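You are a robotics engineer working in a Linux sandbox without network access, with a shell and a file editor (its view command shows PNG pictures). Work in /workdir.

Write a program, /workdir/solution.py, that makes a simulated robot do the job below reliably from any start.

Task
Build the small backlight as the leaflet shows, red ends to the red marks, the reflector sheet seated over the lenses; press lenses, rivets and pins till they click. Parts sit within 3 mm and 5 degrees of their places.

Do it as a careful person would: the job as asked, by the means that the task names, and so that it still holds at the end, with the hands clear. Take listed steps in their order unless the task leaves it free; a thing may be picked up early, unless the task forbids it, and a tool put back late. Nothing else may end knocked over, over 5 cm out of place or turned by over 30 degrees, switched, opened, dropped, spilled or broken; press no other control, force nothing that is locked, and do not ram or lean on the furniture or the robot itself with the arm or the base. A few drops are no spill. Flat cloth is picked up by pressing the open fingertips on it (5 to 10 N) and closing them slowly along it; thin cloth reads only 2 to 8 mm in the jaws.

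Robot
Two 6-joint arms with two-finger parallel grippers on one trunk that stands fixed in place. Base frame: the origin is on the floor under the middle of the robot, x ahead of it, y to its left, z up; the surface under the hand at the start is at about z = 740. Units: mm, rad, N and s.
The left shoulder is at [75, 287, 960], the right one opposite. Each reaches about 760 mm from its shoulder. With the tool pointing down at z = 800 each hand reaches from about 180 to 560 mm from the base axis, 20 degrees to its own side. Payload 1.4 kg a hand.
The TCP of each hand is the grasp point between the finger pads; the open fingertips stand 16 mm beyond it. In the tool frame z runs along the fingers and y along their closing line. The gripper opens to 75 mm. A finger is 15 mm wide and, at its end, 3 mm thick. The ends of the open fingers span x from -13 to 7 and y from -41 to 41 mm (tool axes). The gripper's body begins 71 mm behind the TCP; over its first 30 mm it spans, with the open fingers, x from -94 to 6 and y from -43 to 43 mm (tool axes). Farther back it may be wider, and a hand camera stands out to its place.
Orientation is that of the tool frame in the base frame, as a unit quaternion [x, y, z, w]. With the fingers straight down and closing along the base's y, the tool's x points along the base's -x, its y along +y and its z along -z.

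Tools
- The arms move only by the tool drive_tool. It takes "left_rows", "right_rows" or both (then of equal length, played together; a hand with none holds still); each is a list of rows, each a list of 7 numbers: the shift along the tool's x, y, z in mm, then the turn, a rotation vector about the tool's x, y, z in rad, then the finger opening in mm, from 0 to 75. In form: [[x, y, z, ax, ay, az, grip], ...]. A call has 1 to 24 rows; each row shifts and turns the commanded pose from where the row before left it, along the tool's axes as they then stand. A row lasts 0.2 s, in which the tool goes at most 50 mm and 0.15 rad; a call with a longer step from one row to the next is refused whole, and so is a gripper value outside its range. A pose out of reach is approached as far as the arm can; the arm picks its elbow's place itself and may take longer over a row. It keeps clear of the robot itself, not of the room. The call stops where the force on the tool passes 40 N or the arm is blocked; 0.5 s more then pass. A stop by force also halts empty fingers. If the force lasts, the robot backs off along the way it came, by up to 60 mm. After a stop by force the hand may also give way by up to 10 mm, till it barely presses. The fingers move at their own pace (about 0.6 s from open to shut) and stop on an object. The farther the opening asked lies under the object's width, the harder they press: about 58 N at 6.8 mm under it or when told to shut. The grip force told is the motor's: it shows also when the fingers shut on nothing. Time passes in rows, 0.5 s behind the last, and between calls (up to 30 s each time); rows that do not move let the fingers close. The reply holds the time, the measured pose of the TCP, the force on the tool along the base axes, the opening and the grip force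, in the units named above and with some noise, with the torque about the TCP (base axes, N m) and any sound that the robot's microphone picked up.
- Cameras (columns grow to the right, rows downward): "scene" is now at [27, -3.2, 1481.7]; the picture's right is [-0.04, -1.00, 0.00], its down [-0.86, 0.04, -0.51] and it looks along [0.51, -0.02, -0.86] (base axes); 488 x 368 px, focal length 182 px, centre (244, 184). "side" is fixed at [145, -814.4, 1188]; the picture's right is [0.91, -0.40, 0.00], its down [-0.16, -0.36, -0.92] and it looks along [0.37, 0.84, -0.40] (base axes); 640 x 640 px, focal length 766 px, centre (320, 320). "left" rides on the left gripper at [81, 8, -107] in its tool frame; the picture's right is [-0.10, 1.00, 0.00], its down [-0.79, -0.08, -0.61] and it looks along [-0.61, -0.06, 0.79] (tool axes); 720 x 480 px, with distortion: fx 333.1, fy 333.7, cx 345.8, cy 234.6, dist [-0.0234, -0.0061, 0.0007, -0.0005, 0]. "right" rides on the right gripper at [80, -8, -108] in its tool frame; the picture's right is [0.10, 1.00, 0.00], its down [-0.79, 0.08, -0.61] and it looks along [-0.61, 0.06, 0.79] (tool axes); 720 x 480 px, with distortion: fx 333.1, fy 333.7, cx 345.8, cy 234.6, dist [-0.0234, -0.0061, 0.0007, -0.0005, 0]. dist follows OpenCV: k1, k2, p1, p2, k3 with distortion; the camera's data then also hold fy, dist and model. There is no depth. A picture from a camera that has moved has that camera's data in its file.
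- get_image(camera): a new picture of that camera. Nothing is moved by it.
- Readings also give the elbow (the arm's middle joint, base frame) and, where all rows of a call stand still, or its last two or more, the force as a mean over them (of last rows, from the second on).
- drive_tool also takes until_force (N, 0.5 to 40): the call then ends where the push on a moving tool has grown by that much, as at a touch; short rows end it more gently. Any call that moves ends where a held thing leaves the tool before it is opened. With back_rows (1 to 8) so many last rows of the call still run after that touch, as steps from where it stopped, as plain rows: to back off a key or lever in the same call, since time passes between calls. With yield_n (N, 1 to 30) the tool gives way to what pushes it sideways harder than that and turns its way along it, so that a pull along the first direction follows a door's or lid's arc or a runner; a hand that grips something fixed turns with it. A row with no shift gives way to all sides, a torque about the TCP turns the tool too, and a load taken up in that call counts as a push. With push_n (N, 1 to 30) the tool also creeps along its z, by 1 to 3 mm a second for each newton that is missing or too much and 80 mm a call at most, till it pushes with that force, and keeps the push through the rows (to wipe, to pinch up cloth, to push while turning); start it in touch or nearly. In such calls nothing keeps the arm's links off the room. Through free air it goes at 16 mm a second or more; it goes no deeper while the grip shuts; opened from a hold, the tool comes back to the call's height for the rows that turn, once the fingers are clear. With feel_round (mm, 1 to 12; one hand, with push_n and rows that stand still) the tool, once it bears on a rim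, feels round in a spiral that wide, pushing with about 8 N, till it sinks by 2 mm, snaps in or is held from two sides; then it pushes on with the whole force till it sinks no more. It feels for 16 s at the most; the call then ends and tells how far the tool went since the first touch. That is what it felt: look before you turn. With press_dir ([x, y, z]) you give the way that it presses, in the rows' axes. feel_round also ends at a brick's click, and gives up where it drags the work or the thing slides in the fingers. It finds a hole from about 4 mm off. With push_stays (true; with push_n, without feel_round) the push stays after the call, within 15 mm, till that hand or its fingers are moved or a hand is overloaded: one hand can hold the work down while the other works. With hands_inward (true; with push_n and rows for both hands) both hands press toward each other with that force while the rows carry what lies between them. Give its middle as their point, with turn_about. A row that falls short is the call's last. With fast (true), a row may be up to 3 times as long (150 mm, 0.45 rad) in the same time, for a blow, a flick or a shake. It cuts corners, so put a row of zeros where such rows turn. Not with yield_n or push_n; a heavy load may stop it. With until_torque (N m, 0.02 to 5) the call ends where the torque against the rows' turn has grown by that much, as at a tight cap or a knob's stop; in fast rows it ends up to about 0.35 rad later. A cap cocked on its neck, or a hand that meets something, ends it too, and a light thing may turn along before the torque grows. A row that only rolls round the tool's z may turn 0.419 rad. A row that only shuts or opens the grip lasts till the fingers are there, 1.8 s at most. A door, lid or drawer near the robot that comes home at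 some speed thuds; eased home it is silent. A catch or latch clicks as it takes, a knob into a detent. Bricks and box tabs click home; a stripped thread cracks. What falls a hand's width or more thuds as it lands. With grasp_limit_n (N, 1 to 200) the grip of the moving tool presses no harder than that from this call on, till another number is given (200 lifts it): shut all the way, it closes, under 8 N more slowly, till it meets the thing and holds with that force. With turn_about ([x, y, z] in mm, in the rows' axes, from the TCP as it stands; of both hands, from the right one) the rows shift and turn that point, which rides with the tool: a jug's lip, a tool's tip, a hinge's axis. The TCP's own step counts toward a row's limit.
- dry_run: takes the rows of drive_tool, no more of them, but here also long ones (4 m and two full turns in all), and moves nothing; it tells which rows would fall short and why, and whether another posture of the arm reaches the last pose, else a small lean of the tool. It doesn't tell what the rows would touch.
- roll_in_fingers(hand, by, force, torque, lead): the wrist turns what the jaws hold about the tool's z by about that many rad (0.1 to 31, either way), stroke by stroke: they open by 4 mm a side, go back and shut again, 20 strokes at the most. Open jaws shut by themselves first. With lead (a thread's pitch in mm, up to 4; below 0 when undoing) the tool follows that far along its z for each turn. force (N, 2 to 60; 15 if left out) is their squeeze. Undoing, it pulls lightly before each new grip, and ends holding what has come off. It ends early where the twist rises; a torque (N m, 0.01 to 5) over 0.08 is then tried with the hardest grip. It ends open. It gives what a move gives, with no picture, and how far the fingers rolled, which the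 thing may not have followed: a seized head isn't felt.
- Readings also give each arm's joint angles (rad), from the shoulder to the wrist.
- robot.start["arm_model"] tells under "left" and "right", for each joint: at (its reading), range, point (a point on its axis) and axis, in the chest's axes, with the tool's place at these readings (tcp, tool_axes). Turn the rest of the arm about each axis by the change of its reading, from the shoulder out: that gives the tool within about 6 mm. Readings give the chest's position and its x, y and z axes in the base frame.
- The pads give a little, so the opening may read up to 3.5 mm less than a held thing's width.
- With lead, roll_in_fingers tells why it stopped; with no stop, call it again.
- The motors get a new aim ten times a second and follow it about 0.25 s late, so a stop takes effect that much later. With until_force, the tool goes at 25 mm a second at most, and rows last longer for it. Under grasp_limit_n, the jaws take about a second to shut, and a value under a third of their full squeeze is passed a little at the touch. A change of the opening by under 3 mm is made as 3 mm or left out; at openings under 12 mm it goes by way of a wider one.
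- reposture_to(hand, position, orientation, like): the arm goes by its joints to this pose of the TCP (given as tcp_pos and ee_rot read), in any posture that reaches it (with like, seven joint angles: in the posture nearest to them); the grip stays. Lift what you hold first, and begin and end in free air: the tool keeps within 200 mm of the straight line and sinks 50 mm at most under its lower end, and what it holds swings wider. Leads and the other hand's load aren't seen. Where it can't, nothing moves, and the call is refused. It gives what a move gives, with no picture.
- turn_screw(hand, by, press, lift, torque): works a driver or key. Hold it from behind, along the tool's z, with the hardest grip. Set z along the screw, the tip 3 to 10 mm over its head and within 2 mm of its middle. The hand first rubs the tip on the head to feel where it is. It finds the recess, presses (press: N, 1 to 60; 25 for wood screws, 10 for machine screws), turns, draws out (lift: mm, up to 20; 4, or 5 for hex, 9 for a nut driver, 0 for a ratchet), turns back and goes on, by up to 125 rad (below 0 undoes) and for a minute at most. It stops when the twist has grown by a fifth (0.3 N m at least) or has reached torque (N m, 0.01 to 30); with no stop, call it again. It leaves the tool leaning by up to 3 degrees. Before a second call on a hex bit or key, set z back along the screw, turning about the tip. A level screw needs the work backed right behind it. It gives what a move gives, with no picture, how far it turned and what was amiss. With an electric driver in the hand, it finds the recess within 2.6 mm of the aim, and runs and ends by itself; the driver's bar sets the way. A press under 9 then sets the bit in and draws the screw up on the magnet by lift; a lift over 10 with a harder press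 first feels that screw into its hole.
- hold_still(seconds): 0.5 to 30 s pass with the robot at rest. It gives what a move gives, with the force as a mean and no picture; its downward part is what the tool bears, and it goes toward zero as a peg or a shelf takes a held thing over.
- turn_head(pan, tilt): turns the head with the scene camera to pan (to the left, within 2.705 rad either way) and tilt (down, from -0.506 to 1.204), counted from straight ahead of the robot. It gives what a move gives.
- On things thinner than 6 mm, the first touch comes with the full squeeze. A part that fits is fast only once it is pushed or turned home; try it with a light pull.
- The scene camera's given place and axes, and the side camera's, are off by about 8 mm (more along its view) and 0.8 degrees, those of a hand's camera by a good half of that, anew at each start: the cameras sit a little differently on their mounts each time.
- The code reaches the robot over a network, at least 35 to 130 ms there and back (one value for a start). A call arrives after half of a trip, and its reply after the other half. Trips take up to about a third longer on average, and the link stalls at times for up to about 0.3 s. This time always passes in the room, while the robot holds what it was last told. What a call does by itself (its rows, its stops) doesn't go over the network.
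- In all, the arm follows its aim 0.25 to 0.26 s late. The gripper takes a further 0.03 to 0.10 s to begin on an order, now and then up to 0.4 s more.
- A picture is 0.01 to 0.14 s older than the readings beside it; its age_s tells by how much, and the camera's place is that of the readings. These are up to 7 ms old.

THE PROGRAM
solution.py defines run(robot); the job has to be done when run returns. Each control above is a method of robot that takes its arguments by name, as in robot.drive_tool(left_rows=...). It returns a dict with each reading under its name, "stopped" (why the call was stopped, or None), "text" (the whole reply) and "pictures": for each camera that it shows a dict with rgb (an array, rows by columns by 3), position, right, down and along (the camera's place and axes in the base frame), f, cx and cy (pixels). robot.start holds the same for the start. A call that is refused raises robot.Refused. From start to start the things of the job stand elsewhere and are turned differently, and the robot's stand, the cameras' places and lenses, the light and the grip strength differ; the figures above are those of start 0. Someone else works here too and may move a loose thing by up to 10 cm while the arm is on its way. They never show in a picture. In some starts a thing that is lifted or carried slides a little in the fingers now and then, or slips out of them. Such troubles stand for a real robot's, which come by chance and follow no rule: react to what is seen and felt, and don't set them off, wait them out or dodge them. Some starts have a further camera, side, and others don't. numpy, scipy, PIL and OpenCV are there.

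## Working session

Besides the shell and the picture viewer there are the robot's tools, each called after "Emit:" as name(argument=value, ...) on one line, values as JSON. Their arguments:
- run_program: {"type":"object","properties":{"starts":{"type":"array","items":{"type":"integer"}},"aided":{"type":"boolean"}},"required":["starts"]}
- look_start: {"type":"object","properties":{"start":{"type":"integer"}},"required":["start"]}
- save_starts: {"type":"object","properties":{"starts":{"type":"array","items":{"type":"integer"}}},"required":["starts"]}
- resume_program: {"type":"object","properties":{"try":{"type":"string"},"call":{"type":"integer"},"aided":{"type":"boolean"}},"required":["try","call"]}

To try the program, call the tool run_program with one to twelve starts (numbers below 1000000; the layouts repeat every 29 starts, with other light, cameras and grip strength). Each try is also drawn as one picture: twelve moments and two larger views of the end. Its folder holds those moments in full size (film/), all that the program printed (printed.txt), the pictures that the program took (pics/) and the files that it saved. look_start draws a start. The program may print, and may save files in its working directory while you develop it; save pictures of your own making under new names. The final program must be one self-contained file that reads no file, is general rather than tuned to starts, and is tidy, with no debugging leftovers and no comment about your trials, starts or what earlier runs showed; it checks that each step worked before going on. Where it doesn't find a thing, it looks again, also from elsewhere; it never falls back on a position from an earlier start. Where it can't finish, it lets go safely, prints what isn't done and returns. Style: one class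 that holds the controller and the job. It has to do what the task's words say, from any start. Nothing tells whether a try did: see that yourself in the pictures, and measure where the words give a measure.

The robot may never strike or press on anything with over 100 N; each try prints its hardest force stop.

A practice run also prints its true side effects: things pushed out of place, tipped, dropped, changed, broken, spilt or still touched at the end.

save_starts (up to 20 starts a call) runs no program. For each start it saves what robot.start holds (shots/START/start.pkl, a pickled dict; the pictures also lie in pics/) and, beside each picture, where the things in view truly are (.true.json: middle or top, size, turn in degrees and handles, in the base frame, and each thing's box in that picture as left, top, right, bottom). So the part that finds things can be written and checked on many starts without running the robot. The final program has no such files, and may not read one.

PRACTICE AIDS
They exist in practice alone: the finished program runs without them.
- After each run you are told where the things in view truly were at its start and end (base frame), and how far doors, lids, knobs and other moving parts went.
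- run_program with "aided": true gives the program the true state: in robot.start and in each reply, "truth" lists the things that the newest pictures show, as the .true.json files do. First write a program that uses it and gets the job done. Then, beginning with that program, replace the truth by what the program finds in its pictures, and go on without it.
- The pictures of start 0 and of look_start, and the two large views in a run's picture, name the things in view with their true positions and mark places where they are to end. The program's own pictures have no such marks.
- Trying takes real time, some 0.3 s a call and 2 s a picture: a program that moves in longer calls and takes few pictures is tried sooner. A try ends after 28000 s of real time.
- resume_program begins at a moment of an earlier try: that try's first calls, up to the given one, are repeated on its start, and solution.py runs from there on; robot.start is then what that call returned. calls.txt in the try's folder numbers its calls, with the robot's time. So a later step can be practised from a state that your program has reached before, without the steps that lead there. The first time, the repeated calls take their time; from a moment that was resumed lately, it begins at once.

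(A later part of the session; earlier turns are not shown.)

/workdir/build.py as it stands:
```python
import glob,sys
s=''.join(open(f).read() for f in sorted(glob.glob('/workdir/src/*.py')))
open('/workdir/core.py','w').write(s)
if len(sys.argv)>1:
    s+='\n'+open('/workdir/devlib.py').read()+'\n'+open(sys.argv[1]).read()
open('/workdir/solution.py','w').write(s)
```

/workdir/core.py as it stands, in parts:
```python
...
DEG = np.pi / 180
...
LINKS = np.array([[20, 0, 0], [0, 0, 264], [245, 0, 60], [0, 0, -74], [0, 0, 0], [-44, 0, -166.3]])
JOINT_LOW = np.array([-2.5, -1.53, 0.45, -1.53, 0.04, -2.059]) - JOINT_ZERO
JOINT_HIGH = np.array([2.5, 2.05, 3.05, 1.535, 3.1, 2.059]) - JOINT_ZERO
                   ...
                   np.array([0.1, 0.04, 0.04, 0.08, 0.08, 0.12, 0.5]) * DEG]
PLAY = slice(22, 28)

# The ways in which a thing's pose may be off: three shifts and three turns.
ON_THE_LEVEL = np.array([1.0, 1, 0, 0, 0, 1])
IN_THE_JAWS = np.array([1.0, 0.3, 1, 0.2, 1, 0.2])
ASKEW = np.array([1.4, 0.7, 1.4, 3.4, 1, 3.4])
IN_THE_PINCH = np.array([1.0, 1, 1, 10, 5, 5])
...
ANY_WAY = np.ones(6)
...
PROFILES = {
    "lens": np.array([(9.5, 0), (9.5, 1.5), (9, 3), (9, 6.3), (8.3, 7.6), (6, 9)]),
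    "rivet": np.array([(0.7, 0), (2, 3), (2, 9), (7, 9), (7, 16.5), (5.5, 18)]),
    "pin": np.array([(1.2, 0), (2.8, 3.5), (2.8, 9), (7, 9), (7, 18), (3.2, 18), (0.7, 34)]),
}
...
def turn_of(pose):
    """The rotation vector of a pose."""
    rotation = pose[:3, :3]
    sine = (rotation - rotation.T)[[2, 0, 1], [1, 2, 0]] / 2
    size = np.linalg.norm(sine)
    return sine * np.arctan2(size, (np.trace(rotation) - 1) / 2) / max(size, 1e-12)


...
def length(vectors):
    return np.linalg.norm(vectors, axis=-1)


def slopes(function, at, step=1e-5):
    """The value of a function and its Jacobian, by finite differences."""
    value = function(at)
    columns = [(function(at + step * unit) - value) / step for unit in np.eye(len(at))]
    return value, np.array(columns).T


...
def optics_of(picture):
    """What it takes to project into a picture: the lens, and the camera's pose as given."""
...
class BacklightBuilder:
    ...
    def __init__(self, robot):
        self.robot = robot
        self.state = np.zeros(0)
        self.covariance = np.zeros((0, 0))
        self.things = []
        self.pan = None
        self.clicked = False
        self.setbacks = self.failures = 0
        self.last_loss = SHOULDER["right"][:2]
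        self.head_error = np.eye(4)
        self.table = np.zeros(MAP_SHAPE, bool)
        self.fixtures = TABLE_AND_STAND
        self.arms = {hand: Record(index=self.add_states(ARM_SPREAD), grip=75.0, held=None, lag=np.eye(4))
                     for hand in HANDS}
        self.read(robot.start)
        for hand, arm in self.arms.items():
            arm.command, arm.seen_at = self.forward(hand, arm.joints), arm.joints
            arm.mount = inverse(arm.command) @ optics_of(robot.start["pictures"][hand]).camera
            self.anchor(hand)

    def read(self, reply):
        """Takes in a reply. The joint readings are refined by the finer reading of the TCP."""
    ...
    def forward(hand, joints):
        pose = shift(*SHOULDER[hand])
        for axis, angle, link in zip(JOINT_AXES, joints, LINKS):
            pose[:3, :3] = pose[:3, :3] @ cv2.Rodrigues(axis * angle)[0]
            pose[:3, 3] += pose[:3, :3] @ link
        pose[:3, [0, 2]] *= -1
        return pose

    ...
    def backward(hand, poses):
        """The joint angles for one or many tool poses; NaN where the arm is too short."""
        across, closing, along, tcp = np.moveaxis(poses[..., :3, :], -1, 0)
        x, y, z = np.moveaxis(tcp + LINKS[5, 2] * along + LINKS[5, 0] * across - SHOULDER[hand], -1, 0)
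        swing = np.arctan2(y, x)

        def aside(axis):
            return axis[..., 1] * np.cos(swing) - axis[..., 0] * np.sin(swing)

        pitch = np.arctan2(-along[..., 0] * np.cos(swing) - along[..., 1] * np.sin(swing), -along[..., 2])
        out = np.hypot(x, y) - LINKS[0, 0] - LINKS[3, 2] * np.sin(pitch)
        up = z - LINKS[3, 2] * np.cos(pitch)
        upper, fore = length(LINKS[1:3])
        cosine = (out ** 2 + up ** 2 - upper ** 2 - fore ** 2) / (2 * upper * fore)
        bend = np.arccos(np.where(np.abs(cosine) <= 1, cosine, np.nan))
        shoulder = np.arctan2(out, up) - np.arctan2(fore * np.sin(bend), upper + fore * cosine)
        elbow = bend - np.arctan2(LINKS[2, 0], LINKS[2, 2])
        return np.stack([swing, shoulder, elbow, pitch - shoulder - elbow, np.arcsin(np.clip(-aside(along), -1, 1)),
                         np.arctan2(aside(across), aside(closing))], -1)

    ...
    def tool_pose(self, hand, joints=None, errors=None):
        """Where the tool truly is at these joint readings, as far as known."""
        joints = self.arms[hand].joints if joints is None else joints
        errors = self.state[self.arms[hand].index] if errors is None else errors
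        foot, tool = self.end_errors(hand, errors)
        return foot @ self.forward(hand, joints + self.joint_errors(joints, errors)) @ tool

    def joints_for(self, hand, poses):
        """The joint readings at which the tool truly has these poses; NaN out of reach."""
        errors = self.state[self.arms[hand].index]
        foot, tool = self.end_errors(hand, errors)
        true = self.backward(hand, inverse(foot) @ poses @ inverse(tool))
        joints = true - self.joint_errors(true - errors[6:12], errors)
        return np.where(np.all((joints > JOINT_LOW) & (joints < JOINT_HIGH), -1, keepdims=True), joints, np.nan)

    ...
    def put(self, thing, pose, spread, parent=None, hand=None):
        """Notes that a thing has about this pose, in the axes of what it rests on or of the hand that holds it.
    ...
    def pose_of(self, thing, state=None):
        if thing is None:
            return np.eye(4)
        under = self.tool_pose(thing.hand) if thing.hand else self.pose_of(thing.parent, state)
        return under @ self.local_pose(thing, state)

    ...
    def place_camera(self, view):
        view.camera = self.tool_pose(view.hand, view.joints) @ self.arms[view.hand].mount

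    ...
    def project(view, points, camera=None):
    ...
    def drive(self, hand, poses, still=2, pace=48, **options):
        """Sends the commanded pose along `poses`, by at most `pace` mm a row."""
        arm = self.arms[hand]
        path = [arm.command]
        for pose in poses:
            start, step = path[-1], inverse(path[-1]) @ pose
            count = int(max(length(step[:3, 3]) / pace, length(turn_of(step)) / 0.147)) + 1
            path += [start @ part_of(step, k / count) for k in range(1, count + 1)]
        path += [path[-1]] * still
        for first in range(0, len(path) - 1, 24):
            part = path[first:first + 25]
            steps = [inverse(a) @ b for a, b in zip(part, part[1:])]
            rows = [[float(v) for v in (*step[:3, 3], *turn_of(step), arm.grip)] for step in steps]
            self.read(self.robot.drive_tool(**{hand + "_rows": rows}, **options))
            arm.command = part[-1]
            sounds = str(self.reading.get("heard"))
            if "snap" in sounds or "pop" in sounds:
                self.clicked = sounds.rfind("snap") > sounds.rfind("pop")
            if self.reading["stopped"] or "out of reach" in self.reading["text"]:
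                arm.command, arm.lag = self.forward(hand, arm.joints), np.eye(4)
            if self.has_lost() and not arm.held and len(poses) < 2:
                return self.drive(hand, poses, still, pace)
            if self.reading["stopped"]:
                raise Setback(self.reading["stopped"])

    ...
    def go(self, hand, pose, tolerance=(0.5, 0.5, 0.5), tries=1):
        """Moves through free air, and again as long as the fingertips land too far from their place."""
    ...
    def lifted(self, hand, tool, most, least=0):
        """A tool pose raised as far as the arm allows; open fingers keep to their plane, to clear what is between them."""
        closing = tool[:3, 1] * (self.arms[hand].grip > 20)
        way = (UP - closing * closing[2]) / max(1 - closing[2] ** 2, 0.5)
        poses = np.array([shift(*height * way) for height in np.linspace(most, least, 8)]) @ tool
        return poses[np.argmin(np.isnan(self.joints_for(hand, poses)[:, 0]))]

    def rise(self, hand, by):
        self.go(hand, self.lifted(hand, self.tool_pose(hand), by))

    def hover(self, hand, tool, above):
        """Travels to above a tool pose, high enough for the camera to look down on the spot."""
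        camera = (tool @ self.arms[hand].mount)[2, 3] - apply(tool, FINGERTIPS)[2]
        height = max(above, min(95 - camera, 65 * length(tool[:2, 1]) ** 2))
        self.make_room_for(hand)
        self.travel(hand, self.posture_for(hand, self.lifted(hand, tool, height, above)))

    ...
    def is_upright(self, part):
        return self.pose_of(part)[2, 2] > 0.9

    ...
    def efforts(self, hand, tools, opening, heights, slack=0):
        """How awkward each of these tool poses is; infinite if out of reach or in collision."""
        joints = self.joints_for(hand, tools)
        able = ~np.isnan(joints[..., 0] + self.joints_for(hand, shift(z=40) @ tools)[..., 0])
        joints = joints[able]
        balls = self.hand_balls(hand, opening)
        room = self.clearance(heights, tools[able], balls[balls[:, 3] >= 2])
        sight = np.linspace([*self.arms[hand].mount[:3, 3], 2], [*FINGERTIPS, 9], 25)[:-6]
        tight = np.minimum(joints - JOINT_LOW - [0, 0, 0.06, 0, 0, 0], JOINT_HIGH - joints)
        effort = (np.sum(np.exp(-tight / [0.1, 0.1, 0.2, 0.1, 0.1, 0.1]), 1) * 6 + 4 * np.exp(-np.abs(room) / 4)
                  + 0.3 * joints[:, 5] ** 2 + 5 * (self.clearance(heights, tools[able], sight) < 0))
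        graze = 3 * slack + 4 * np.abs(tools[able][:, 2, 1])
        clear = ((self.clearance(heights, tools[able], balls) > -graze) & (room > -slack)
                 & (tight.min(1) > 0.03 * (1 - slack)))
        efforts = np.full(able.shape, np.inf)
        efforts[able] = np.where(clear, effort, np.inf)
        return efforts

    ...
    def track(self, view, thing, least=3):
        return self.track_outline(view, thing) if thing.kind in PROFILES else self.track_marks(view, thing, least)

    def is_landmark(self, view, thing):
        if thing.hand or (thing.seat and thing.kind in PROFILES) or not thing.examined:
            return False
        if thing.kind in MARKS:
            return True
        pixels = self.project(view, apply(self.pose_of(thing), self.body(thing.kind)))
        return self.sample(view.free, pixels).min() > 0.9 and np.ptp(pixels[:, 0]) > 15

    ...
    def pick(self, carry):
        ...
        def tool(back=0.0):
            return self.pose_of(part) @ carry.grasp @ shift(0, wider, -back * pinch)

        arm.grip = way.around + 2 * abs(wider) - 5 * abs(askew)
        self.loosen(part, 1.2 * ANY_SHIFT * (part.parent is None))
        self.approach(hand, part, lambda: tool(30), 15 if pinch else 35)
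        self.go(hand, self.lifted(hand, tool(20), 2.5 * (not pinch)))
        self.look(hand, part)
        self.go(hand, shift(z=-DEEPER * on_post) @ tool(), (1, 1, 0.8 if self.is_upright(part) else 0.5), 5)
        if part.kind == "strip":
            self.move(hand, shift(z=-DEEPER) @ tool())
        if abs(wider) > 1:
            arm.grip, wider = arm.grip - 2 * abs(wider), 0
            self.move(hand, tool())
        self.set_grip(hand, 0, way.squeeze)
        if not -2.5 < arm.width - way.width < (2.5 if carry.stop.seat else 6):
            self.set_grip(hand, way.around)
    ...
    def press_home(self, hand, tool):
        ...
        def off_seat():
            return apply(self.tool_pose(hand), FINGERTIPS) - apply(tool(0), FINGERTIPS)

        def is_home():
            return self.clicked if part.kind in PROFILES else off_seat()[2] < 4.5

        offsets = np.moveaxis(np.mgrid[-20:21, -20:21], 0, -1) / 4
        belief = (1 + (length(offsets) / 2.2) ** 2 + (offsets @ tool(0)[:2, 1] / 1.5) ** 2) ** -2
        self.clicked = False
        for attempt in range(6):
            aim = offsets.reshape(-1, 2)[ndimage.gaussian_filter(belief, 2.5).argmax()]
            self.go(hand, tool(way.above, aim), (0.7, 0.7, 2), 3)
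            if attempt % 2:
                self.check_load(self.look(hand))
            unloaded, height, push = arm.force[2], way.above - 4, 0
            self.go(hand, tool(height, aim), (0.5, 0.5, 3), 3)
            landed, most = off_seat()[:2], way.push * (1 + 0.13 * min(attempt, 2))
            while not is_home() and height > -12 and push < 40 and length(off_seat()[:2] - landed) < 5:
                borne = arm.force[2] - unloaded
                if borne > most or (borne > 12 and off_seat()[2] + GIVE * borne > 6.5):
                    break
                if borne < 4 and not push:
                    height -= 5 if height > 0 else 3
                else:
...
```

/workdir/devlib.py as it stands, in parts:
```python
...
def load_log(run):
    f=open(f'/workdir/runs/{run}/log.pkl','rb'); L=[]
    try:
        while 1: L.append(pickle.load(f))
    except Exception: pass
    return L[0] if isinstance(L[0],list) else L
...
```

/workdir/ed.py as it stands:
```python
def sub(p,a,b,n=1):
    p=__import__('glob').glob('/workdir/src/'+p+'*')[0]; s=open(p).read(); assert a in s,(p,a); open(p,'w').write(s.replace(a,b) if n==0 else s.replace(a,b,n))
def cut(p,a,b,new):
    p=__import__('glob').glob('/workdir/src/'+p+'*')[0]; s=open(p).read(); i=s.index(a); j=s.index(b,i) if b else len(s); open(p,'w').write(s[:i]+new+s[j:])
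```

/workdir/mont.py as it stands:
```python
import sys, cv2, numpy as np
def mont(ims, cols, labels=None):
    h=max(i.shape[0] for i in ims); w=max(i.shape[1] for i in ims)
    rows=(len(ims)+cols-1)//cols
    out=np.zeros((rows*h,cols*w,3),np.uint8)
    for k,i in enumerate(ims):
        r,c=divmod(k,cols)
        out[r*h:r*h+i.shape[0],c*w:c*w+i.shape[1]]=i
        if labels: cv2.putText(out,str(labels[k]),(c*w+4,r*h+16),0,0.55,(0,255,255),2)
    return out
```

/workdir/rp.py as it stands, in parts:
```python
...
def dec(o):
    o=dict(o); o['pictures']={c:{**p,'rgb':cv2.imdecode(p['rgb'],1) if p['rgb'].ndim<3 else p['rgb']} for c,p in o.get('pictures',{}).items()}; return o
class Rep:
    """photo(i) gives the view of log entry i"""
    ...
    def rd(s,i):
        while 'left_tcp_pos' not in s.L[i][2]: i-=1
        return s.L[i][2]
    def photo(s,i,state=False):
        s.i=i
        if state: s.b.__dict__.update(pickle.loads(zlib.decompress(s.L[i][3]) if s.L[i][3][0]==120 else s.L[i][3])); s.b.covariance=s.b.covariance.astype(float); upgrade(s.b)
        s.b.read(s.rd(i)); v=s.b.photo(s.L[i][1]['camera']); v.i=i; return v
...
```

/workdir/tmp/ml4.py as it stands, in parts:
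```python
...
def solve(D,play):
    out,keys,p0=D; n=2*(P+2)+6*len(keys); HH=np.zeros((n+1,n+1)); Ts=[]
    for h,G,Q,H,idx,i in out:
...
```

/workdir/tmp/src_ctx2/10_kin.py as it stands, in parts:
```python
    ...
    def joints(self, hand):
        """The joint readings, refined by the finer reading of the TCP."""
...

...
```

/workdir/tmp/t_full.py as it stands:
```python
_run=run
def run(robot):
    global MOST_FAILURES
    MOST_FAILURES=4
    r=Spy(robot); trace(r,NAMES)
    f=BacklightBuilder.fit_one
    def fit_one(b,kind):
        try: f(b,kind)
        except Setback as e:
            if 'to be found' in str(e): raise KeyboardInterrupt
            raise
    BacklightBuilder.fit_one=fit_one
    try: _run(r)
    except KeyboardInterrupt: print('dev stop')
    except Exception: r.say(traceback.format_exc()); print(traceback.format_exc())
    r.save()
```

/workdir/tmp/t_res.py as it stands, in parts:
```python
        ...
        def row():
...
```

```bash
cd /workdir && cat src/20_filter* rp.py
```

```text
    # ---------------------------------------------------------------- filter

    def add_states(self, spread):
        index = np.arange(len(spread)) + len(self.state)
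        self.state = np.pad(self.state, (0, len(spread)))
        self.covariance = np.pad(self.covariance, (0, len(spread)))
        self.covariance[index, index] = np.square(spread)
        return index

    def anchor(self, hand):
        """Starts an arm's errors off: they nearly cancel at the table in front of its shoulder."""
        index, place = self.arms[hand].index, SHOULDER[hand] + [240, 0, -180]
        joints = self.backward(hand, shift(*place) @ pointing_down(0))
        tcp, jacobian = slopes(lambda errors: self.tool_pose(hand, joints, errors)[:3, 3], ARM_USUAL)
        cross = ARM_SPREAD[:, None] ** 2 * jacobian.T
        gain = cross @ inverse(jacobian @ cross + 2.5 ** 2 * np.eye(3))
        self.state[index] = ARM_USUAL + gain @ (place - tcp)
        self.covariance[np.ix_(index, index)] -= gain @ cross.T

    def add_thing(self, kind, pose, spread, parent=None):
        thing = Record(kind=kind, index=self.add_states(ANY_WAY).tolist(), seat=None,
                       examined=False, badly_held=False, seen=False)
        self.put(thing, pose, spread, parent)
        self.things.append(thing)
        return thing

    def forget(self, thing):
        self.things = [other for other in self.things if other is not thing]

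    def put(self, thing, pose, spread, parent=None, hand=None):
        """Notes that a thing has about this pose, in the axes of what it rests on or of the hand that holds it.

        Its states are how far it is shifted and turned from there.
        """
        thing.parent, thing.hand, thing.rest = parent, hand, pose
        self.state[thing.index] = 0
        self.covariance[thing.index, :] = self.covariance[:, thing.index] = 0
        self.loosen(thing, spread)

    def loosen(self, thing, spread):
        """Makes a thing's pose less sure; turns count by how far they take its ends."""
        lever = 150 if thing.kind in MARKS else 20
        self.covariance[thing.index, thing.index] += np.r_[spread[:3], np.minimum(spread[3:] / lever, 0.25)] ** 2

    def local_pose(self, thing, state=None):
        offsets = (self.state if state is None else state)[thing.index]
        pivot = FINGERTIPS if thing.hand else thing.rest[:3, 3]
        return shift(*pivot + offsets[:3]) @ turn(*offsets[3:]) @ shift(*-pivot) @ thing.rest

    def pose_of(self, thing, state=None):
        if thing is None:
            return np.eye(4)
        under = self.tool_pose(thing.hand) if thing.hand else self.pose_of(thing.parent, state)
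        return under @ self.local_pose(thing, state)

    def chain(self, thing):
        """A thing and all that it rests on."""
        return [] if thing is None else [thing, *self.chain(thing.parent)]

    def all_of(self, *kinds):
        return [thing for thing in self.things if thing.kind in kinds]

    def turn_to(self, view):
        """Readies the filter for a picture: the joints come to rest elsewhere in their play after each move."""
        arm = self.arms[view.hand]
        moved = np.abs(view.joints - arm.seen_at).max()
        keep = 0.95 if moved < 4e-4 else 0.6 * np.exp(-moved / 0.1)
        index = arm.index[PLAY]
        self.state[index] *= keep
        self.covariance[index, :] *= keep
        self.covariance[:, index] *= keep
        self.covariance[index, index] += (1 - keep ** 2) * ARM_SPREAD[PLAY] ** 2
        self.covariance[arm.index, arm.index] += (0.004 * ARM_SPREAD) ** 2
        arm.seen_at = view.joints
        self.place_camera(view)

    def expectation(self, view, thing, points, at=None):
        """Pixels at which points of a thing should show, their Jacobian, and the states that it is over."""
        arm = self.arms[view.hand]
        index = np.concatenate([link.index for link in self.chain(thing) + [arm] * (not thing.hand)])
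        state = (self.state if at is None else at).copy()

        def pixels(values):
            state[index] = values
            if thing.hand:
                in_tool = self.local_pose(thing, state)
            else:
                in_tool = inverse(self.tool_pose(view.hand, view.joints, state[arm.index])) @ self.pose_of(thing, state)
            return self.project(view, apply(in_tool, points), arm.mount).ravel()

        return *slopes(pixels, state[index]), index

    def forecast(self, view, thing, points):
        """Pixels at which points of a thing should show, and their covariance."""
        expected, jacobian, index = self.expectation(view, thing, points)
        return expected, jacobian @ self.covariance[np.ix_(index, index)] @ jacobian.T

    def absorb(self, view, thing, points, pixels, noise, normals=None):
        """Iterated Kalman update with points of a thing that were seen at these pixels.

        Points of an outline count only along its normals, and its size tells nothing.
        """
        axes = np.tile(np.eye(2), (len(points), 1, 1)) if normals is None else normals[:, None]
        shared = 0 if normals is None else 3.0 ** 2
        state, weights, measure = self.state, np.ones(len(points)), block_diag(*axes)
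        for _ in range(3):
            expected, jacobian, index = self.expectation(view, thing, points, state)
            jacobian = measure @ jacobian
            gap = measure @ (np.ravel(pixels) - expected) + jacobian @ (state - self.state)[index]
            cross = self.covariance[:, index] @ jacobian.T
            scatter = np.diag(np.repeat(noise ** 2 / weights, axes.shape[1])) + shared
            gain = cross @ inverse(jacobian @ cross[index] + scatter)
            state = self.state + gain @ gap
            left = length((gap - jacobian @ (state - self.state)[index]).reshape(len(points), -1))
            weights = 1 / (1 + (left / (2 * noise)) ** 2)
        self.state = state
        self.covariance = self.covariance - gain @ cross.T
        self.covariance = (self.covariance + self.covariance.T) / 2
        self.place_camera(view)
        return left

    def place_camera(self, view):
        view.camera = self.tool_pose(view.hand, view.joints) @ self.arms[view.hand].mount

    @staticmethod
    def associate(expected, covariance, candidates):
        """Picks for as many marks as possible a candidate pixel, so that all agree with each other."""
        best, best_score = {}, 0.0
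        for first, options in enumerate(candidates):
            for pixel in options:
                mean, spread, chosen, score = expected.copy(), covariance.copy(), {}, 0.0
                offers = [(first, pixel)]
                while offers:
                    costs = []
                    for mark, offer in offers:
                        rows = slice(2 * mark, 2 * mark + 2)
                        gap = offer - mean[rows]
                        costs.append(gap @ np.linalg.solve(spread[rows, rows], gap))
                    if min(costs) > 14:
                        break
                    mark, offer = offers[int(np.argmin(costs))]
                    rows = slice(2 * mark, 2 * mark + 2)
                    gain = spread[:, rows] @ np.linalg.inv(spread[rows, rows])
                    mean = mean + gain @ (offer - mean[rows])
                    spread = spread - gain @ spread[rows, :]
                    if not chosen:
                        offers = [(m, o) for m, some in enumerate(candidates) for o in some]
                        costs = [min(costs)] * len(offers)
                    chosen[mark] = offer
                    score += 1 - min(costs) / 20
                    offers = [o for o, cost in zip(offers, costs) if o[0] != mark and cost < 40]
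                if score > best_score:
                    best, best_score = chosen, score
            if len(best) >= max(4, 0.8 * sum(len(some) > 0 for some in candidates)) and first > 3:
                break
        return best

"""offline replay helpers"""
import zlib, pickle, numpy as np, cv2, importlib, subprocess, sys, glob
subprocess.run('cat /workdir/src/*.py > /workdir/core.py',shell=True)
from core import *
from mont import mont
exec(open('/workdir/devlib.py').read())
np.set_printoptions(precision=2,suppress=True,linewidth=200)
def save(name,im): cv2.imwrite('/workdir/tmp/'+name+'.png',np.clip(im,0,255).astype('u1')[...,::-1] if im.ndim==3 else np.clip(im,0,255).astype('u1'))
def dec(o):
    o=dict(o); o['pictures']={c:{**p,'rgb':cv2.imdecode(p['rgb'],1) if p['rgb'].ndim<3 else p['rgb']} for c,p in o.get('pictures',{}).items()}; return o
class Rep:
    """photo(i) gives the view of log entry i"""
    def __init__(s,run):
        s.L=load_log(glob.glob(f'/workdir/runs/{run}')[0].split('/')[-1]); s.start=s.L[0][2]; s.b=BacklightBuilder(s)
        s.pics=[i for i,e in enumerate(s.L) if e[0]=='get_image' and e[1]['camera'] in HANDS]
    def get_image(s,camera): return dec(s.L[s.i][2])
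    def rd(s,i):
        while 'left_tcp_pos' not in s.L[i][2]: i-=1
        return s.L[i][2]
    def photo(s,i,state=False):
        s.i=i
        if state: s.b.__dict__.update(pickle.loads(zlib.decompress(s.L[i][3]) if s.L[i][3][0]==120 else s.L[i][3])); s.b.covariance=s.b.covariance.astype(float); upgrade(s.b)
        s.b.read(s.rd(i)); v=s.b.photo(s.L[i][1]['camera']); v.i=i; return v
def truth_of(R):
    T={}
    for e in R.L:
        for t in e[2].get('truth') or []:
            k=(*t['centre'],t['yaw'])
            if k not in T.setdefault(t['name'].split()[-1],[]): T[t['name'].split()[-1]].append(k)
    return T
def tru(R,i,k):
    return [(t["centre"],t["yaw"],t["tilt"],t["foot_top_z"]) for t in R.L[i][2].get("truth",[]) if k in t["name"]]
def seed(R,spread=15):
    b=R.b; T=truth_of(R); o=Record()
    x,y,z,a=T['pan'][0]; o.pan=b.add_thing('pan',shift(x,y,TABLE)@turn(z=a*DEG),spread*ON_THE_LEVEL)
    x,y,z,a=T['sheet'][0]; o.sheet=b.add_thing('sheet',shift(x,y,TABLE)@turn(z=a*DEG),spread*ON_THE_LEVEL)
    x,y,z,a=max(T['strip'],key=lambda t:t[1]); o.board=b.add_thing('board',shift(x,y,TABLE)@turn(z=a*DEG)@shift(y=-82),spread*ON_THE_LEVEL)
    o.strips=[b.add_thing('strip',shift(*p),ON_THE_LEVEL,o.board) for p in STRIP_RESTS]
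    return o,T
def commands(R):
    b=R.b; c={}; out=[]; b.read(R.start)
    for h in HANDS: c[h]=b.forward(h,b.arms[h].joints)
    q0={h:b.arms[h].joints for h in HANDS}
    for i,e in enumerate(R.L):
        if e[0]!='drive_tool': continue
        b.read(e[2])
        for h in HANDS:
            if h+'_rows' not in e[1]: continue
            c0=b.backward(h,c[h])
            for r in e[1][h+'_rows']: c[h]=c[h]@shift(*r[:3])@turn(*r[3:6])
            q=b.arms[h].joints; out.append(Record(i=i,h=h,q=q,q0=q0[h],c=b.backward(h,c[h]),c0=c0,n=len(e[1][h+'_rows']),rd=e[2])); q0[h]=q
            if e[2]['stopped']: c[h]=b.forward(h,q)
    return out
def spy_absorb(b):
    rec=[]
    def absorb(view,thing,points,pixels,*a):
        l=BacklightBuilder.absorb(b,view,thing,points,pixels,*a); rec.append((thing,np.array(points),np.array(pixels),l)); return l
    b.absorb=absorb; return rec
def overlay(b,v,rec):
    im=v.rgb.astype('u1').copy()
    for t in b.things:
        if t.kind in MARKS:
            P=b.pose_of(t)
            for p in b.project(v,apply(P,MARKS[t.kind][:,:3])): cv2.circle(im,tuple((p*16).astype(int)),16,(255,0,0),-1,cv2.LINE_AA,4)
    for t,pts,px,l in rec:
        for p,e in zip(px,l): cv2.circle(im,tuple(p.round().astype(int)),9,(0,255,255)); cv2.putText(im,f'{e:.1f}',tuple(p.astype(int)+9),0,.4,(0,255,255))
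    return im
```

```bash
cd /workdir && cat > tmp/a22.py <<'EOF'
from rp import *
R0=Rep('027_start131'); i0=[i for i in R0.pics if i<585][-1]; R0.photo(i0,True); b=R0.b
R=Rep('031_start131') if 0 else None
L=load_log('031_start131'); a=b.arms['right']; e=b.state[a.index].copy(); print(e[:12]*np.r_[[57]*3,1,1,1,[57]*6])
print([ (t.kind,b.pose_of(t)[:3,3].round(1)) for t in b.things if t.kind in('rivet','pin') and not t.seat])
def model(q,mode,lam=0):
    if mode==0: return b.tool_pose('right',q)
    e2=e.copy(); e2[3:6]=0
    P=b.forward('right',q)
    def f(x):
        T=b.forward('right',x); return np.r_[T[:3,3],P[:3,:3]@turn_of(inverse(P)@T)*1000]
    J=slopes(f,q)[1]; dq=J.T@np.linalg.solve(J@J.T+lam**2*np.eye(6),np.r_[e[3:6],0,0,0])
    return b.tool_pose('right',q+dq,e2)
for i in (6,10,14,18):
    o=dec(L[i][2]); b.read(L[i-1][2]); v=optics_of(o['pictures']['right']); q=a.joints
    g=cv2.GaussianBlur(v.rgb[:150,280:420].sum(2),(0,0),5); y,x=np.unravel_index(g.argmin(),g.shape)
    out=[]
    for mode,lam in ((0,0),(1,0),(1,10),(1,20)):
        v.camera=model(q,mode,lam)@a.mount; out.append(b.project(v,np.array([762,-329,753.5])).round())
    print(i,np.degrees(q[2]).round(),(x+280,y),*out)
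EOF
PYTHONPATH=$PYTHONPATH:.:.. python3 tmp/a22.py
```

```text
[-0.38 -1.02 -0.05 22.98 -2.03 -3.55 -0.14  0.93 -0.18  5.2  -0.66  3.93]
[('rivet', array([426.2,  57.7, 755.6])), ('pin', array([ 630. , -219.9,  747. ])), ('pin', array([ 726.1, -347.4,  740. ])), ('rivet', array([ 763.8, -328.2,  740. ])), ('pin', array([671.6, -81. , 740. ])), ('pin', array([ 573.4, -324.8,  747. ]))]
6 -22.0 (np.int64(340), np.int64(127)) [336. 130.] [336. 133.] [336. 133.] [336. 133.]
10 -56.0 (np.int64(353), np.int64(0)) [350.  -3.] [347.  24.] [347.  23.] [347.  22.]
14 -23.0 (np.int64(339), np.int64(122)) [337. 127.] [336. 129.] [336. 129.] [336. 130.]
18 -58.0 (np.int64(350), np.int64(0)) [351.  -8.] [347.  24.] [347.  22.] [347.  20.]
```

```bash
cd /workdir && cat > tmp/a23.py <<'EOF'
from rp import *
for run in sys.argv[1:]:
    R=Rep(run); b=R.b; ref=R.pics[min(len(R.pics)-1,70 if len(R.pics)>150 else 22)]; R.photo(ref,True); S0=b.state.copy(); P0={t.index[0]:b.pose_of(t) for t in b.things}
    rows=[]
    for i in R.pics:
        h=R.L[i][1]['camera']; b.read(R.rd(i)); be=b.arms[h].joints[2]+np.arctan2(245,60)
        if be>42*DEG or i<ref: continue
        v=R.photo(i,True); a=b.arms[h]; q=a.joints
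        b.state[a.index]=S0[a.index]; b.state[a.index[PLAY]]=0
        el=q[1]+be/2; u=np.array([np.cos(q[0])*np.sin(el),np.sin(q[0])*np.sin(el),np.cos(el)]); d=S0[a.index[3:6]]@u
        if abs(d)<7: continue
        for t in b.things:
            if t.kind in('rivet','pin') and t.index[0] in P0 and t.parent is None and not t.hand and length((b.pose_of(t)-P0[t.index[0]])[:3,3])<8: b.put(t,P0[t.index[0]],0*ANY_WAY)
        b.covariance[:]=0; ix=a.index[3:6]; b.covariance[np.ix_(ix,ix)]=64*np.outer(u,u)+.3*np.eye(3); b.covariance[a.index[16:19],a.index[16:19]]=(.1*DEG)**2
        b.place_camera(v); seen=[t.kind for t in sorted(b.things,key=lambda t:t.kind in PROFILES) if b.is_landmark(v,t) and b.track(v,t)]
        if not seen: continue
        c=(b.state[ix]-S0[ix])@u; th=be/2; s=258*np.sin(th)
        pr=[516*np.cos(th-d*s/(s*s+l*l)/2)-516*np.cos(th)-d for l in (0,15,30)]
        rows.append((round(be/DEG),i,h[0],round(d),round(float(c),1),np.round(pr,1),''.join(k[0] for k in seen)))
    print(run)
    rows.sort()
    for r in rows[:8]+rows[8::max(1,len(rows)//6)]: print(' ',*r)
EOF
PYTHONPATH=$PYTHONPATH:.:.. python3 tmp/a23.py 027_start133 027_start125 026_start187 023_start112 025_start94 027_start131
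```

```text
027_start133
  17 447 r -9 -0.4 [-3.5 -1.4  2.1] ps
  19 449 r -9 -0.0 [-3.  -1.3  1.8] ps
  37 80 l 14 -1.2 [-1.8 -2.2 -3.1] bsllllprp
  39 271 l 12 -1.2 [-1.1 -1.4 -2.2] blllprr
  40 82 l 15 -1.3 [-1.7 -2.  -2.9] slllllprp
  42 400 l 8 0.7 [-0.4 -0.6 -1.1] s
027_start125
  35 492 r 8 -0.3 [-0.6 -0.8 -1.4] rppp
  39 339 l -9 -0.5 [-0.7 -0.4  0.4] bllrp
  40 494 r 8 -0.4 [-0.5 -0.6 -1.1] rpp
026_start187
  19 163 r -11 -5.5 [-4.2 -2.1  1.7] p
  22 101 r -12 -5.4 [-3.8 -2.1  1.3] p
  26 54 r -12 0.4 [-2.4 -1.4  0.9] ppp
  26 110 r -12 -1.4 [-2.7 -1.6  0.9] rp
  28 74 r -12 0.4 [-2.4 -1.5  0.7] ppp
  30 76 r -12 0.3 [-2.  -1.3  0.6] ppp
  34 170 r -12 1.1 [-1.5 -1.   0.5] r
  36 159 r -12 0.7 [-1.3 -0.8  0.4] rp
  36 168 r -12 -0.7 [-1.3 -0.8  0.5] r
  37 123 l -9 -8.6 [-0.7 -0.3  0.5] llllllrp
  41 121 l -8 -11.2 [-0.5 -0.3  0.4] llllllp
023_start112
  22 73 r -10 -2.9 [-2.7 -1.4  1.4] rp
  23 81 r -10 -2.4 [-2.4 -1.3  1.2] p
  40 69 r -10 -1.2 [-0.7 -0.4  0.4] r
  42 67 r -10 -0.5 [-0.7 -0.4  0.4] p
025_start94
  29 507 r 13 -3.1 [-2.5 -2.9 -4. ] r
  37 474 l 8 -1.0 [-0.6 -0.8 -1.4] ppr
  39 476 l 9 0.1 [-0.7 -0.9 -1.5] p
  40 472 l 9 0.1 [-0.6 -0.9 -1.4] p
  40 669 l 7 -6.5 [-0.4 -0.6 -1. ] p
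  41 625 l 7 -2.9 [-0.4 -0.5 -1. ] p
027_start131
  20 608 r 23 -11.3 [-16.4 -15.6 -14.9] r
  33 535 r 21 -2.4 [-5.4 -5.9 -7.1] rprp
  35 604 r 22 -1.2 [-5.2 -5.6 -6.8] pprp
  37 537 r 22 -1.5 [-4.6 -5.  -6.2] rppr
  38 624 r 23 -1.5 [-4.6 -5.  -6.2] p
  40 630 r 22 -3.3 [-4.  -4.4 -5.5] r
  40 660 r 22 -3.3 [-4.  -4.5 -5.6] r
  41 645 r 22 -3.6 [-3.8 -4.2 -5.3] r
```

```bash
cd /workdir && cat att.py; python3 att.py 027_start131 | tail -22 | cut -c1-170
```

```text
"""att.py RUN...: press attempts: height above seat / force at each step"""
import sys,re,numpy as np
num=r'\[([^\]]*)\]'
for run in sys.argv[1:]:
    L=open(f'runs/{run}/dev.txt',errors='ignore').read().split('\n'); on=False; print(run)
    for l in L:
        if ' deliver ' in l: kind=re.search(r'(\w+)#',l)[1]; hand=l.split('deliver ')[1][0]; lean=re.search(r'lean(\d+)',l)[1]
        if 'press_home' in l: on=kind!='strip'; S=[]; idx=l.split()[0][1:]; continue
        if on and ' mv ' in l:
            m=re.findall(num,l); p,e,F=[np.array(x.split(),float) for x in m[1:4]]; S.append((p[2],p[2]+e[2],F[2]))
        elif on and 'HEARD' in l: S.append('*' if 'snap' in l else '!')
        elif on and not ('look' in l or 'load' in l):
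            on=False; P=[s for s in S if not isinstance(s,str)]
            k=next((k for k in range(len(P)-1) if abs(P[k][0]-P[k+1][0]-5)<.25),None)
            if k is None: continue
            z0=P[k][0]-(1 if kind=='lens' else 8); F0=P[k][2]; out=''; n=0; low=False
            for s in S:
                if isinstance(s,str): out+=s; continue
                if s[0]<P[k][0]-2.5:
                    if not low: n+=1; out+=' |'
                    low=True; out+=f' {s[1]-z0:.1f}/{s[2]-F0:.0f}'
                else: low=False; F0=s[2]
            if (kind!="lens")!=("L" in __import__("os").environ) or n>1: print(' ',idx,kind[0],hand,lean,out[:230])
027_start131
  266 l l 20  | 0.3/8 -1.7/19 -2.2/23 0.6/8 | -0.2/8* -2.5/15 -0.9/8
  347 l l 20  | -1.0/4 -2.5/13* -4.2/21! -1.6/5 | -1.0/5 -2.9/19 -3.2/21* -4.6/22! -0.7/7 | -1.1/8* -3.4/15 -1.6/6
  483 r r 32  | 3.0/0 0.5/4 -2.8/13* -5.8/21 -0.3/3
  522 r l 16  | 3.6/1 0.1/5 -1.8/11* -4.4/21 -1.0/1
  548 r r 40  | 2.2/1 0.9/8 -1.6/16 -3.2/22 -4.6/26 0.5/6 | 6.2/5 3.8/16 6.3/4 | 4.4/2 -0.2/7 -2.9/16 -4.5/23 -8.1/26 3.3/-2 | 5.2/8 3.4/15 0.9/24 -1.2/24 -4.7/26 6.2/4!*
```

```bash
cd /workdir && cat > tmp/e.py <<'EOF'
from ed import *
cut('10_kin','''        return np.where(np.all((joints > JOINT_LOW)''',None,'''        return np.where(np.all(self.joint_room(hand, joints) > 0, -1, keepdims=True), joints, np.nan)

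    def elbow_error(self, hand, joints):
        """The turn of the elbow that an arm's shift amounts to; it grows fast as the arm gets straight."""
        x, y = self.state[self.arms[hand].index[3:5]]
        bend = np.maximum(joints[..., 2], JOINT_LOW[2]) + STRAIGHT
        return (x * np.cos(joints[..., 0]) + y * np.sin(joints[..., 0])) / (LINKS[1, 2] * np.sin(bend / 2))

    def joint_room(self, hand, joints):
        """How far each joint is from the ends of its useful range."""
        room = np.minimum(joints - JOINT_LOW, JOINT_HIGH - joints)
        sound = 1 - np.abs(self.elbow_error(hand, joints)) / MOST_ELBOW_ERROR
        room[..., 2] = np.minimum(room[..., 2], sound * (joints[..., 2] + STRAIGHT))
        return room

''')
sub('10_kin','elbow = bend - np.arctan2(LINKS[2, 0], LINKS[2, 2])','elbow = bend - STRAIGHT')
sub('00_head','JOINT_LOW =','STRAIGHT = np.arctan2(LINKS[2, 0], LINKS[2, 2])\nJOINT_LOW =')
sub('00_head','PLAY = slice(22, 28)\n','''PLAY = slice(22, 28)

# The elbow's error is kept below this, and it settles by no more than this in a row.
MOST_ELBOW_ERROR = 0.35
ELBOW_SETTLING = 0.016
''')
sub('45_plan','tight = np.minimum(joints - JOINT_LOW - [0, 0, 0.06, 0, 0, 0], JOINT_HIGH - joints)','tight = self.joint_room(hand, joints) - [0, 0, 0.06, 0, 0, 0] * (joints < 0)')
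sub('40_motion','''            count = int(max(length(step[:3, 3]) / pace, length(turn_of(step)) / 0.147)) + 1
''','''            settling = np.nan_to_num(np.ptp(self.elbow_error(hand, self.backward(hand, np.array([start, pose])))))
            count = int(max(length(step[:3, 3]) / pace, length(turn_of(step)) / 0.147, settling / ELBOW_SETTLING)) + 1
''')
sub('40_motion','''    def rise(self, hand, by):
        self.go(hand, self.lifted(hand, self.tool_pose(hand), by))
''','''    def rise(self, hand, by):
        """Lifts a hand straight up or, at the end of the arm's range, from the shoulder."""
        pose = self.lifted(hand, self.tool_pose(hand), by, by / 3)
        if np.isnan(self.joints_for(hand, pose)).any():
            joints = self.arms[hand].joints + by / 450 * np.array([0, -1, 0, 1, 0, 0])
            self.drive(hand, [self.forward(hand, np.clip(joints, JOINT_LOW + 0.02, JOINT_HIGH - 0.02))], pace=14)
        else:
            self.go(hand, pose)
''')
sub('60_job','(1, 1, 0.8 if self.is_upright(part) else 0.5), 5)','(1, 1, 0.8 if self.is_upright(part) else 0.5), 10)')
sub('60_job','''            return self.clicked if part.kind in PROFILES else off_seat()[2] < 4.5
''','''            return off_seat()[2] < 4.5 and (self.clicked or part.kind not in PROFILES)
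''')
sub('60_job','''        self.clicked = False
        for attempt in range(6):
''','''        for attempt in range(6):
''')
sub('60_job','''            unloaded, height, push = arm.force[2], way.above - 4, 0
''','''            self.clicked, unloaded, height, push = False, arm.force[2], way.above - 4, 0
''')
EOF
PYTHONPATH=. python3 tmp/e.py && python3 build.py tmp/t_full.py && cat tmp/a12.py | head -30; cat src/50_find.py
```

```text
from pl2 import *
for run in sys.argv[1:]:
    R=Rep(run); b=R.b
    i=next(int(l[1:].split()[0]) for l in open(f'../runs/{run}/dev.txt') if ' pick ' in l and ('rivet' in l or 'pin' in l))
    R.photo([k for k in R.pics if k<=i][-1],True); print(run)
    for kind in ('rivet','pin'):
        while [p for p in b.all_of(kind) if not p.seat]:
            t=time.time(); seat,p=b.next_pair(kind); w=b.pose_of(p)[:3,3].round(); print(' ',kind,w,chain(b,p,seat),round(time.time()-t),flush=True); p.seat=seat
    # ----------------------------------------------- finding the large things

    def top_view(self, view, image, height):
        """An image of a view drawn on the map, as if all in it lay at this height."""
        return self.sample(image, self.project(view, np.dstack([MAP_CELLS, np.full(MAP_SHAPE, height)])))

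    @staticmethod
    def materials(view):
        """For each material, an image that is 1 where the picture has its colour."""
        red, green, blue = np.moveaxis(np.log(cv2.GaussianBlur(view.rgb, (0, 0), 0.7) + 10), -1, 0)
        table = (green - red > 0.1) & (green - blue > 0.08)
        light = green - (np.median(green[table]) if table.mean() > 0.01 else 4.8)
        plain = (np.abs(red - blue - 0.06) < 0.25) & ~table
        found = {"table": table, "white": plain & (light > 0.45), "grey": plain & (light <= 0.45),
                 "black": light < np.where(plain, -0.15, -0.7),
                 "wood": (red - green > 0.05) & (green - blue > 0.22),
                 "red": np.clip(5 * (red - green - np.abs(green - blue) - 0.12), 0, 1)}
        return {name: mask.astype(np.float32) for name, mask in found.items()}

    def cover(self, view, things, margin):
        """1 where the picture shows one of these things or is within `margin` pixels of one."""
        covered = np.zeros(view.rgb.shape[:2], np.float32)
        for thing in things:
            points = apply(self.pose_of(thing), self.body(thing.kind))
            points = points[apply(inverse(view.camera), points)[:, 2] > 20]
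            if len(points):
                cv2.fillConvexPoly(covered, cv2.convexHull(self.project(view, points).round().astype(np.int32)), 1)
        return ndimage.maximum_filter(covered, 2 * margin + 1)

    def overview(self):
        """The head's picture of the table, with both arms out of the way."""
        self.make_room_for(None)
        view = optics_of(self.robot.get_image(camera="scene")["pictures"]["scene"])
        view.camera, view.free = self.head_error @ view.camera, np.ones(view.rgb.shape[:2], np.float32)
        green = ndimage.binary_opening(self.top_view(view, self.materials(view)["table"], TABLE) > 0.5, iterations=8)
        if not green.any():
            raise Setback("the table is not in sight")
        hull = cv2.convexHull(np.argwhere(green)[:, ::-1].astype(np.int32))
        self.table = cv2.fillConvexPoly(np.zeros(MAP_SHAPE, np.uint8), hull, 1) > 0
        return view

    def map_fixtures(self, view):
        """Whatever else hides the table, as the leaflet does, is taken to stand tall; the next tables hold low things."""
        explained = self.materials(view)["table"] + self.cover(view, self.things, 4)
        hidden = ndimage.binary_opening(self.table & (self.top_view(view, explained, TABLE) < 0.5), np.ones((25, 25)))
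        rise = ndimage.maximum_filter1d(np.minimum(4 * MAP_CELL * np.cumsum(hidden, 0), 500), 21, 1)
        neighbours = ~ndimage.maximum_filter(self.table, 41) & self.table.any(1, keepdims=True)
        self.fixtures = np.maximum(TABLE_AND_STAND, TABLE + np.maximum(rise, 80 * neighbours)).astype(np.float32)

    def locate(self, view, kind):
        """Rough poses that a large thing may have in the overview, the likeliest first; its red end is at -x."""
        material, height, gaps = LOOKS[kind]
        materials = self.materials(view)
        fill, red = (self.top_view(view, materials[name], TABLE + height) for name in (material, "red"))
        fill = ndimage.uniform_filter(ndimage.grey_closing(np.maximum(fill, red), gaps), 3)[::2, ::2]
        offsets = np.moveaxis(np.mgrid[-58:59, -58:59], 0, -1) * 2 * MAP_CELL
        headings, merits = np.arange(0, 180, 2) * DEG, []
        for heading in headings:
            outside = (np.abs(offsets @ turn(z=heading)[:2, :2]) - HALF_SIZE[kind]).max(-1)
            inner, ring = outside < 0, (outside >= 0) & (outside < 16)
            merits.append(cv2.filter2D(fill, -1, inner / inner.sum() - ring / ring.sum()) * self.table[::2, ::2])
        merits, poses = np.array(merits), []
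        while merits.max() > 0.35 and len(poses) < 3:
            k, row, column = np.unravel_index(merits.argmax(), merits.shape)
            pose = shift(*MAP_CELLS[2 * row, 2 * column], TABLE) @ turn(z=headings[k])
            local = (MAP_CELLS - pose[:2, 3]) @ pose[:2, :2]
            near = np.all(np.abs(local) < np.add(HALF_SIZE[kind], 8), -1)
            poses.append(pose @ turn(z=np.pi * (np.sum(red * near * local[..., 0]) > 0)))
            merits[:, near[::2, ::2]] = 0
        return poses

    # ------------------------------------------------ finding the round parts

    @staticmethod
    def lying(kind, heading, tilt):
        """The pose of a round part that is tilted on level ground, with its middle over the origin."""
        pose = turn(y=tilt * DEG) @ shift(z=-MIDDLE[kind])
        section = np.insert(PROFILES[kind], 1, 0, axis=1)
        return turn(z=heading * DEG) @ shift(z=-apply(pose, section)[:, 2].min()) @ pose

    def postures(self, kind):
        """The ways in which a round part can rest, the upright one first."""
        return [self.lying(kind, heading, tilt) for tilt in TILTS[kind] for heading in range(0, 360, 15 if tilt % 180 else 360)]

    def blobs(self, view, allowed, any_colour=False):
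        """The pixels of the small spots that stand out from their ground."""
        materials = self.materials(view)
        layers = np.dstack([view.free * allowed, materials["black"] + materials["white"] + materials["grey"]])
        allowed, plain = np.moveaxis(cv2.blur(self.top_view(view, layers.clip(0, 1), TABLE + 12), (4, 4)), -1, 0)
        colour = self.top_view(view, view.rgb, TABLE + 12).astype(np.uint8)
        contrast = np.log(colour + np.float32(10)) - np.log(cv2.medianBlur(colour, 23) + np.float32(10))
        contrast = length(cv2.GaussianBlur(contrast, (0, 0), 2))
        down, mixed, across = (ndimage.gaussian_filter(contrast, 1.5, order=(2 - k, k)) for k in range(3))
        round_one = down * across - mixed ** 2 > 0.12 * (down + across) ** 2
        merit = contrast * round_one * (any_colour | (plain > 0.5)) * (allowed > 0.9) * self.table * (self.fixtures == TABLE)
        cells = MAP_CELLS[(merit > 0.22) & (merit == ndimage.maximum_filter(merit, 9))]
        return self.project(view, np.insert(cells, 2, TABLE + 12, axis=1))

    def specks(self, view):
        """The points at which the overview shows a small spot on the table, the most isolated first."""
        bare = ndimage.uniform_filter(self.top_view(view, self.materials(view)["table"], TABLE + 12), 25)
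        spots = self.blobs(view, 1 - self.cover(view, self.things, 1), any_colour=True)
        points = np.reshape([self.point_at(view, pixel, TABLE + 12) for pixel in spots], (-1, 3))
        shares = self.on_map(bare, points)
        return points[np.argsort(-shares)][:np.sum(shares > 0.78)]

    def ground_map(self):
        """The heights of the level surfaces that a round part can rest on."""
        return np.minimum(self.height_map(without=self.all_of(*PROFILES)) - self.fixtures, BOARD_TOP) + TABLE

    def foot_under(self, view, pixel, ground):
        """The point of the ground on which a round part stands whose middle shows at this pixel."""
        levels = np.arange(TABLE + BOARD_TOP, TABLE - 0.5, -1)
        points = self.point_at(view, np.tile(pixel, (len(levels), 1)), levels + 11)
        first = np.argmax(self.on_map(ground, points) >= levels - 0.5)
        return np.r_[points[first, :2], levels[first]]

    def best_posture(self, views, pixel, ground, black):
        """Which lacking part in which posture looks most like what shows near a pixel of the first view."""
        offers, foot = [], self.foot_under(views[0], pixel, ground)
        scale = views[0].focal[0] / length(foot - views[0].camera[:3, 3])
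        for kind in self.lacking():
            sunk = [shift(z=-9)] * int(kind != "lens" and foot[2] > TABLE)
            for number, posture in enumerate(self.postures(kind) + sunk):
                height = apply(posture, MIDDLE[kind] * UP)[2]
                pose = shift(*self.point_at(views[0], pixel, foot[2] + height)[0] - height * UP) @ posture
                aside, merit = self.search_outline(views[0], kind, pose, 8 * scale)
                pose = shift(*self.point_at(views[0], pixel + aside, foot[2] + height)[0] - height * UP) @ posture
                merits = [merit] + [self.search_outline(view, kind, pose, 3 * scale)[1] for view in views[1:]]
                right_colour = (self.sample(black, [pixel + aside])[0] > 0.5) == (kind == "rivet")
                offers.append(Record(kind=kind, pose=pose, middle=apply(pose, MIDDLE[kind] * UP),
                                     merit=np.mean(merits) * right_colour + 0.06 * (number == 0)))
        return max(offers, key=lambda offer: offer.merit)
```

```bash
cd /workdir/tmp && PYTHONPATH=$PYTHONPATH:.:.. timeout 560 python3 a12.py 026_start187 023_start112 027_start131 2>&1 | cut -c1-150
```

```text
026_start187
  rivet [396. -34. 740.] l0/L20/r0/p20 1
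  rivet [439. -31. 740.] l0/L20/r0/p20 0
  rivet [617.  66. 740.] l2/L36/r0/p36 0
  rivet [647. -65. 740.] r5/L44/r0/p44 0
  pin [ 701. -169.  740.] r5/L44/r0/p44 0
  pin [ 765. -124.  740.] r38/L65/r-40/p65>[ 381. -123.]t0 l1/L24/r0/p24 1
023_start112
  rivet [ 621. -337.  740.] r1/L36/r0/p36 0
  rivet [ 678. -258.  740.] r12/L52/r0/p52 2
  rivet [ 773. -184.  740.] r33/L63/r-35/p63>[ 539. -123.]t0 r1/L24/r0/p24 2
  pin [ 439. -385.  740.] r0/L20/r0/p20 1
  pin [ 271. -219.  740.] l1/L28/r0/p28 0
  pin [642.  84. 740.] l2/L36/r0/p36 0
  pin [ 450. -327.  740.] r11/L16/r0/p16>[275. 127.]t0 l0/L8/r0/p8 2
027_start131
  rivet [ 553. -381.  740.] r1/L36/r0/p36 1
  rivet [ 484. -397.  740.] r11/L16/r0/p16>[331.  69.]t0 l0/L16/r0/p16 2
  rivet [ 716. -241.  740.] r8/L40/r0/p40 0
  rivet [ 764. -328.  740.] r20/L52/r0/p52 2
  pin [671. -81. 740.] r3/L40/r0/p40 1
  pin [ 726. -348.  740.] r5/L44/r0/p44 0
  pin [ 630. -220.  747.] r36/L26/r0/p116>[331. 116.]t90 l22/L52/r0/p38>[335. -95.]t0 l0/L16/r0/p16 5
  pin [ 574. -326.  747.] r34/L16/r-10/p77>[331. 142.]t90 r21/L52/r0/p38>[335. -95.]t0 l0/L16/r0/p16 4
```

```bash
cd /workdir && python3 build.py tmp/t_full.py
```

```text
(no output)
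```

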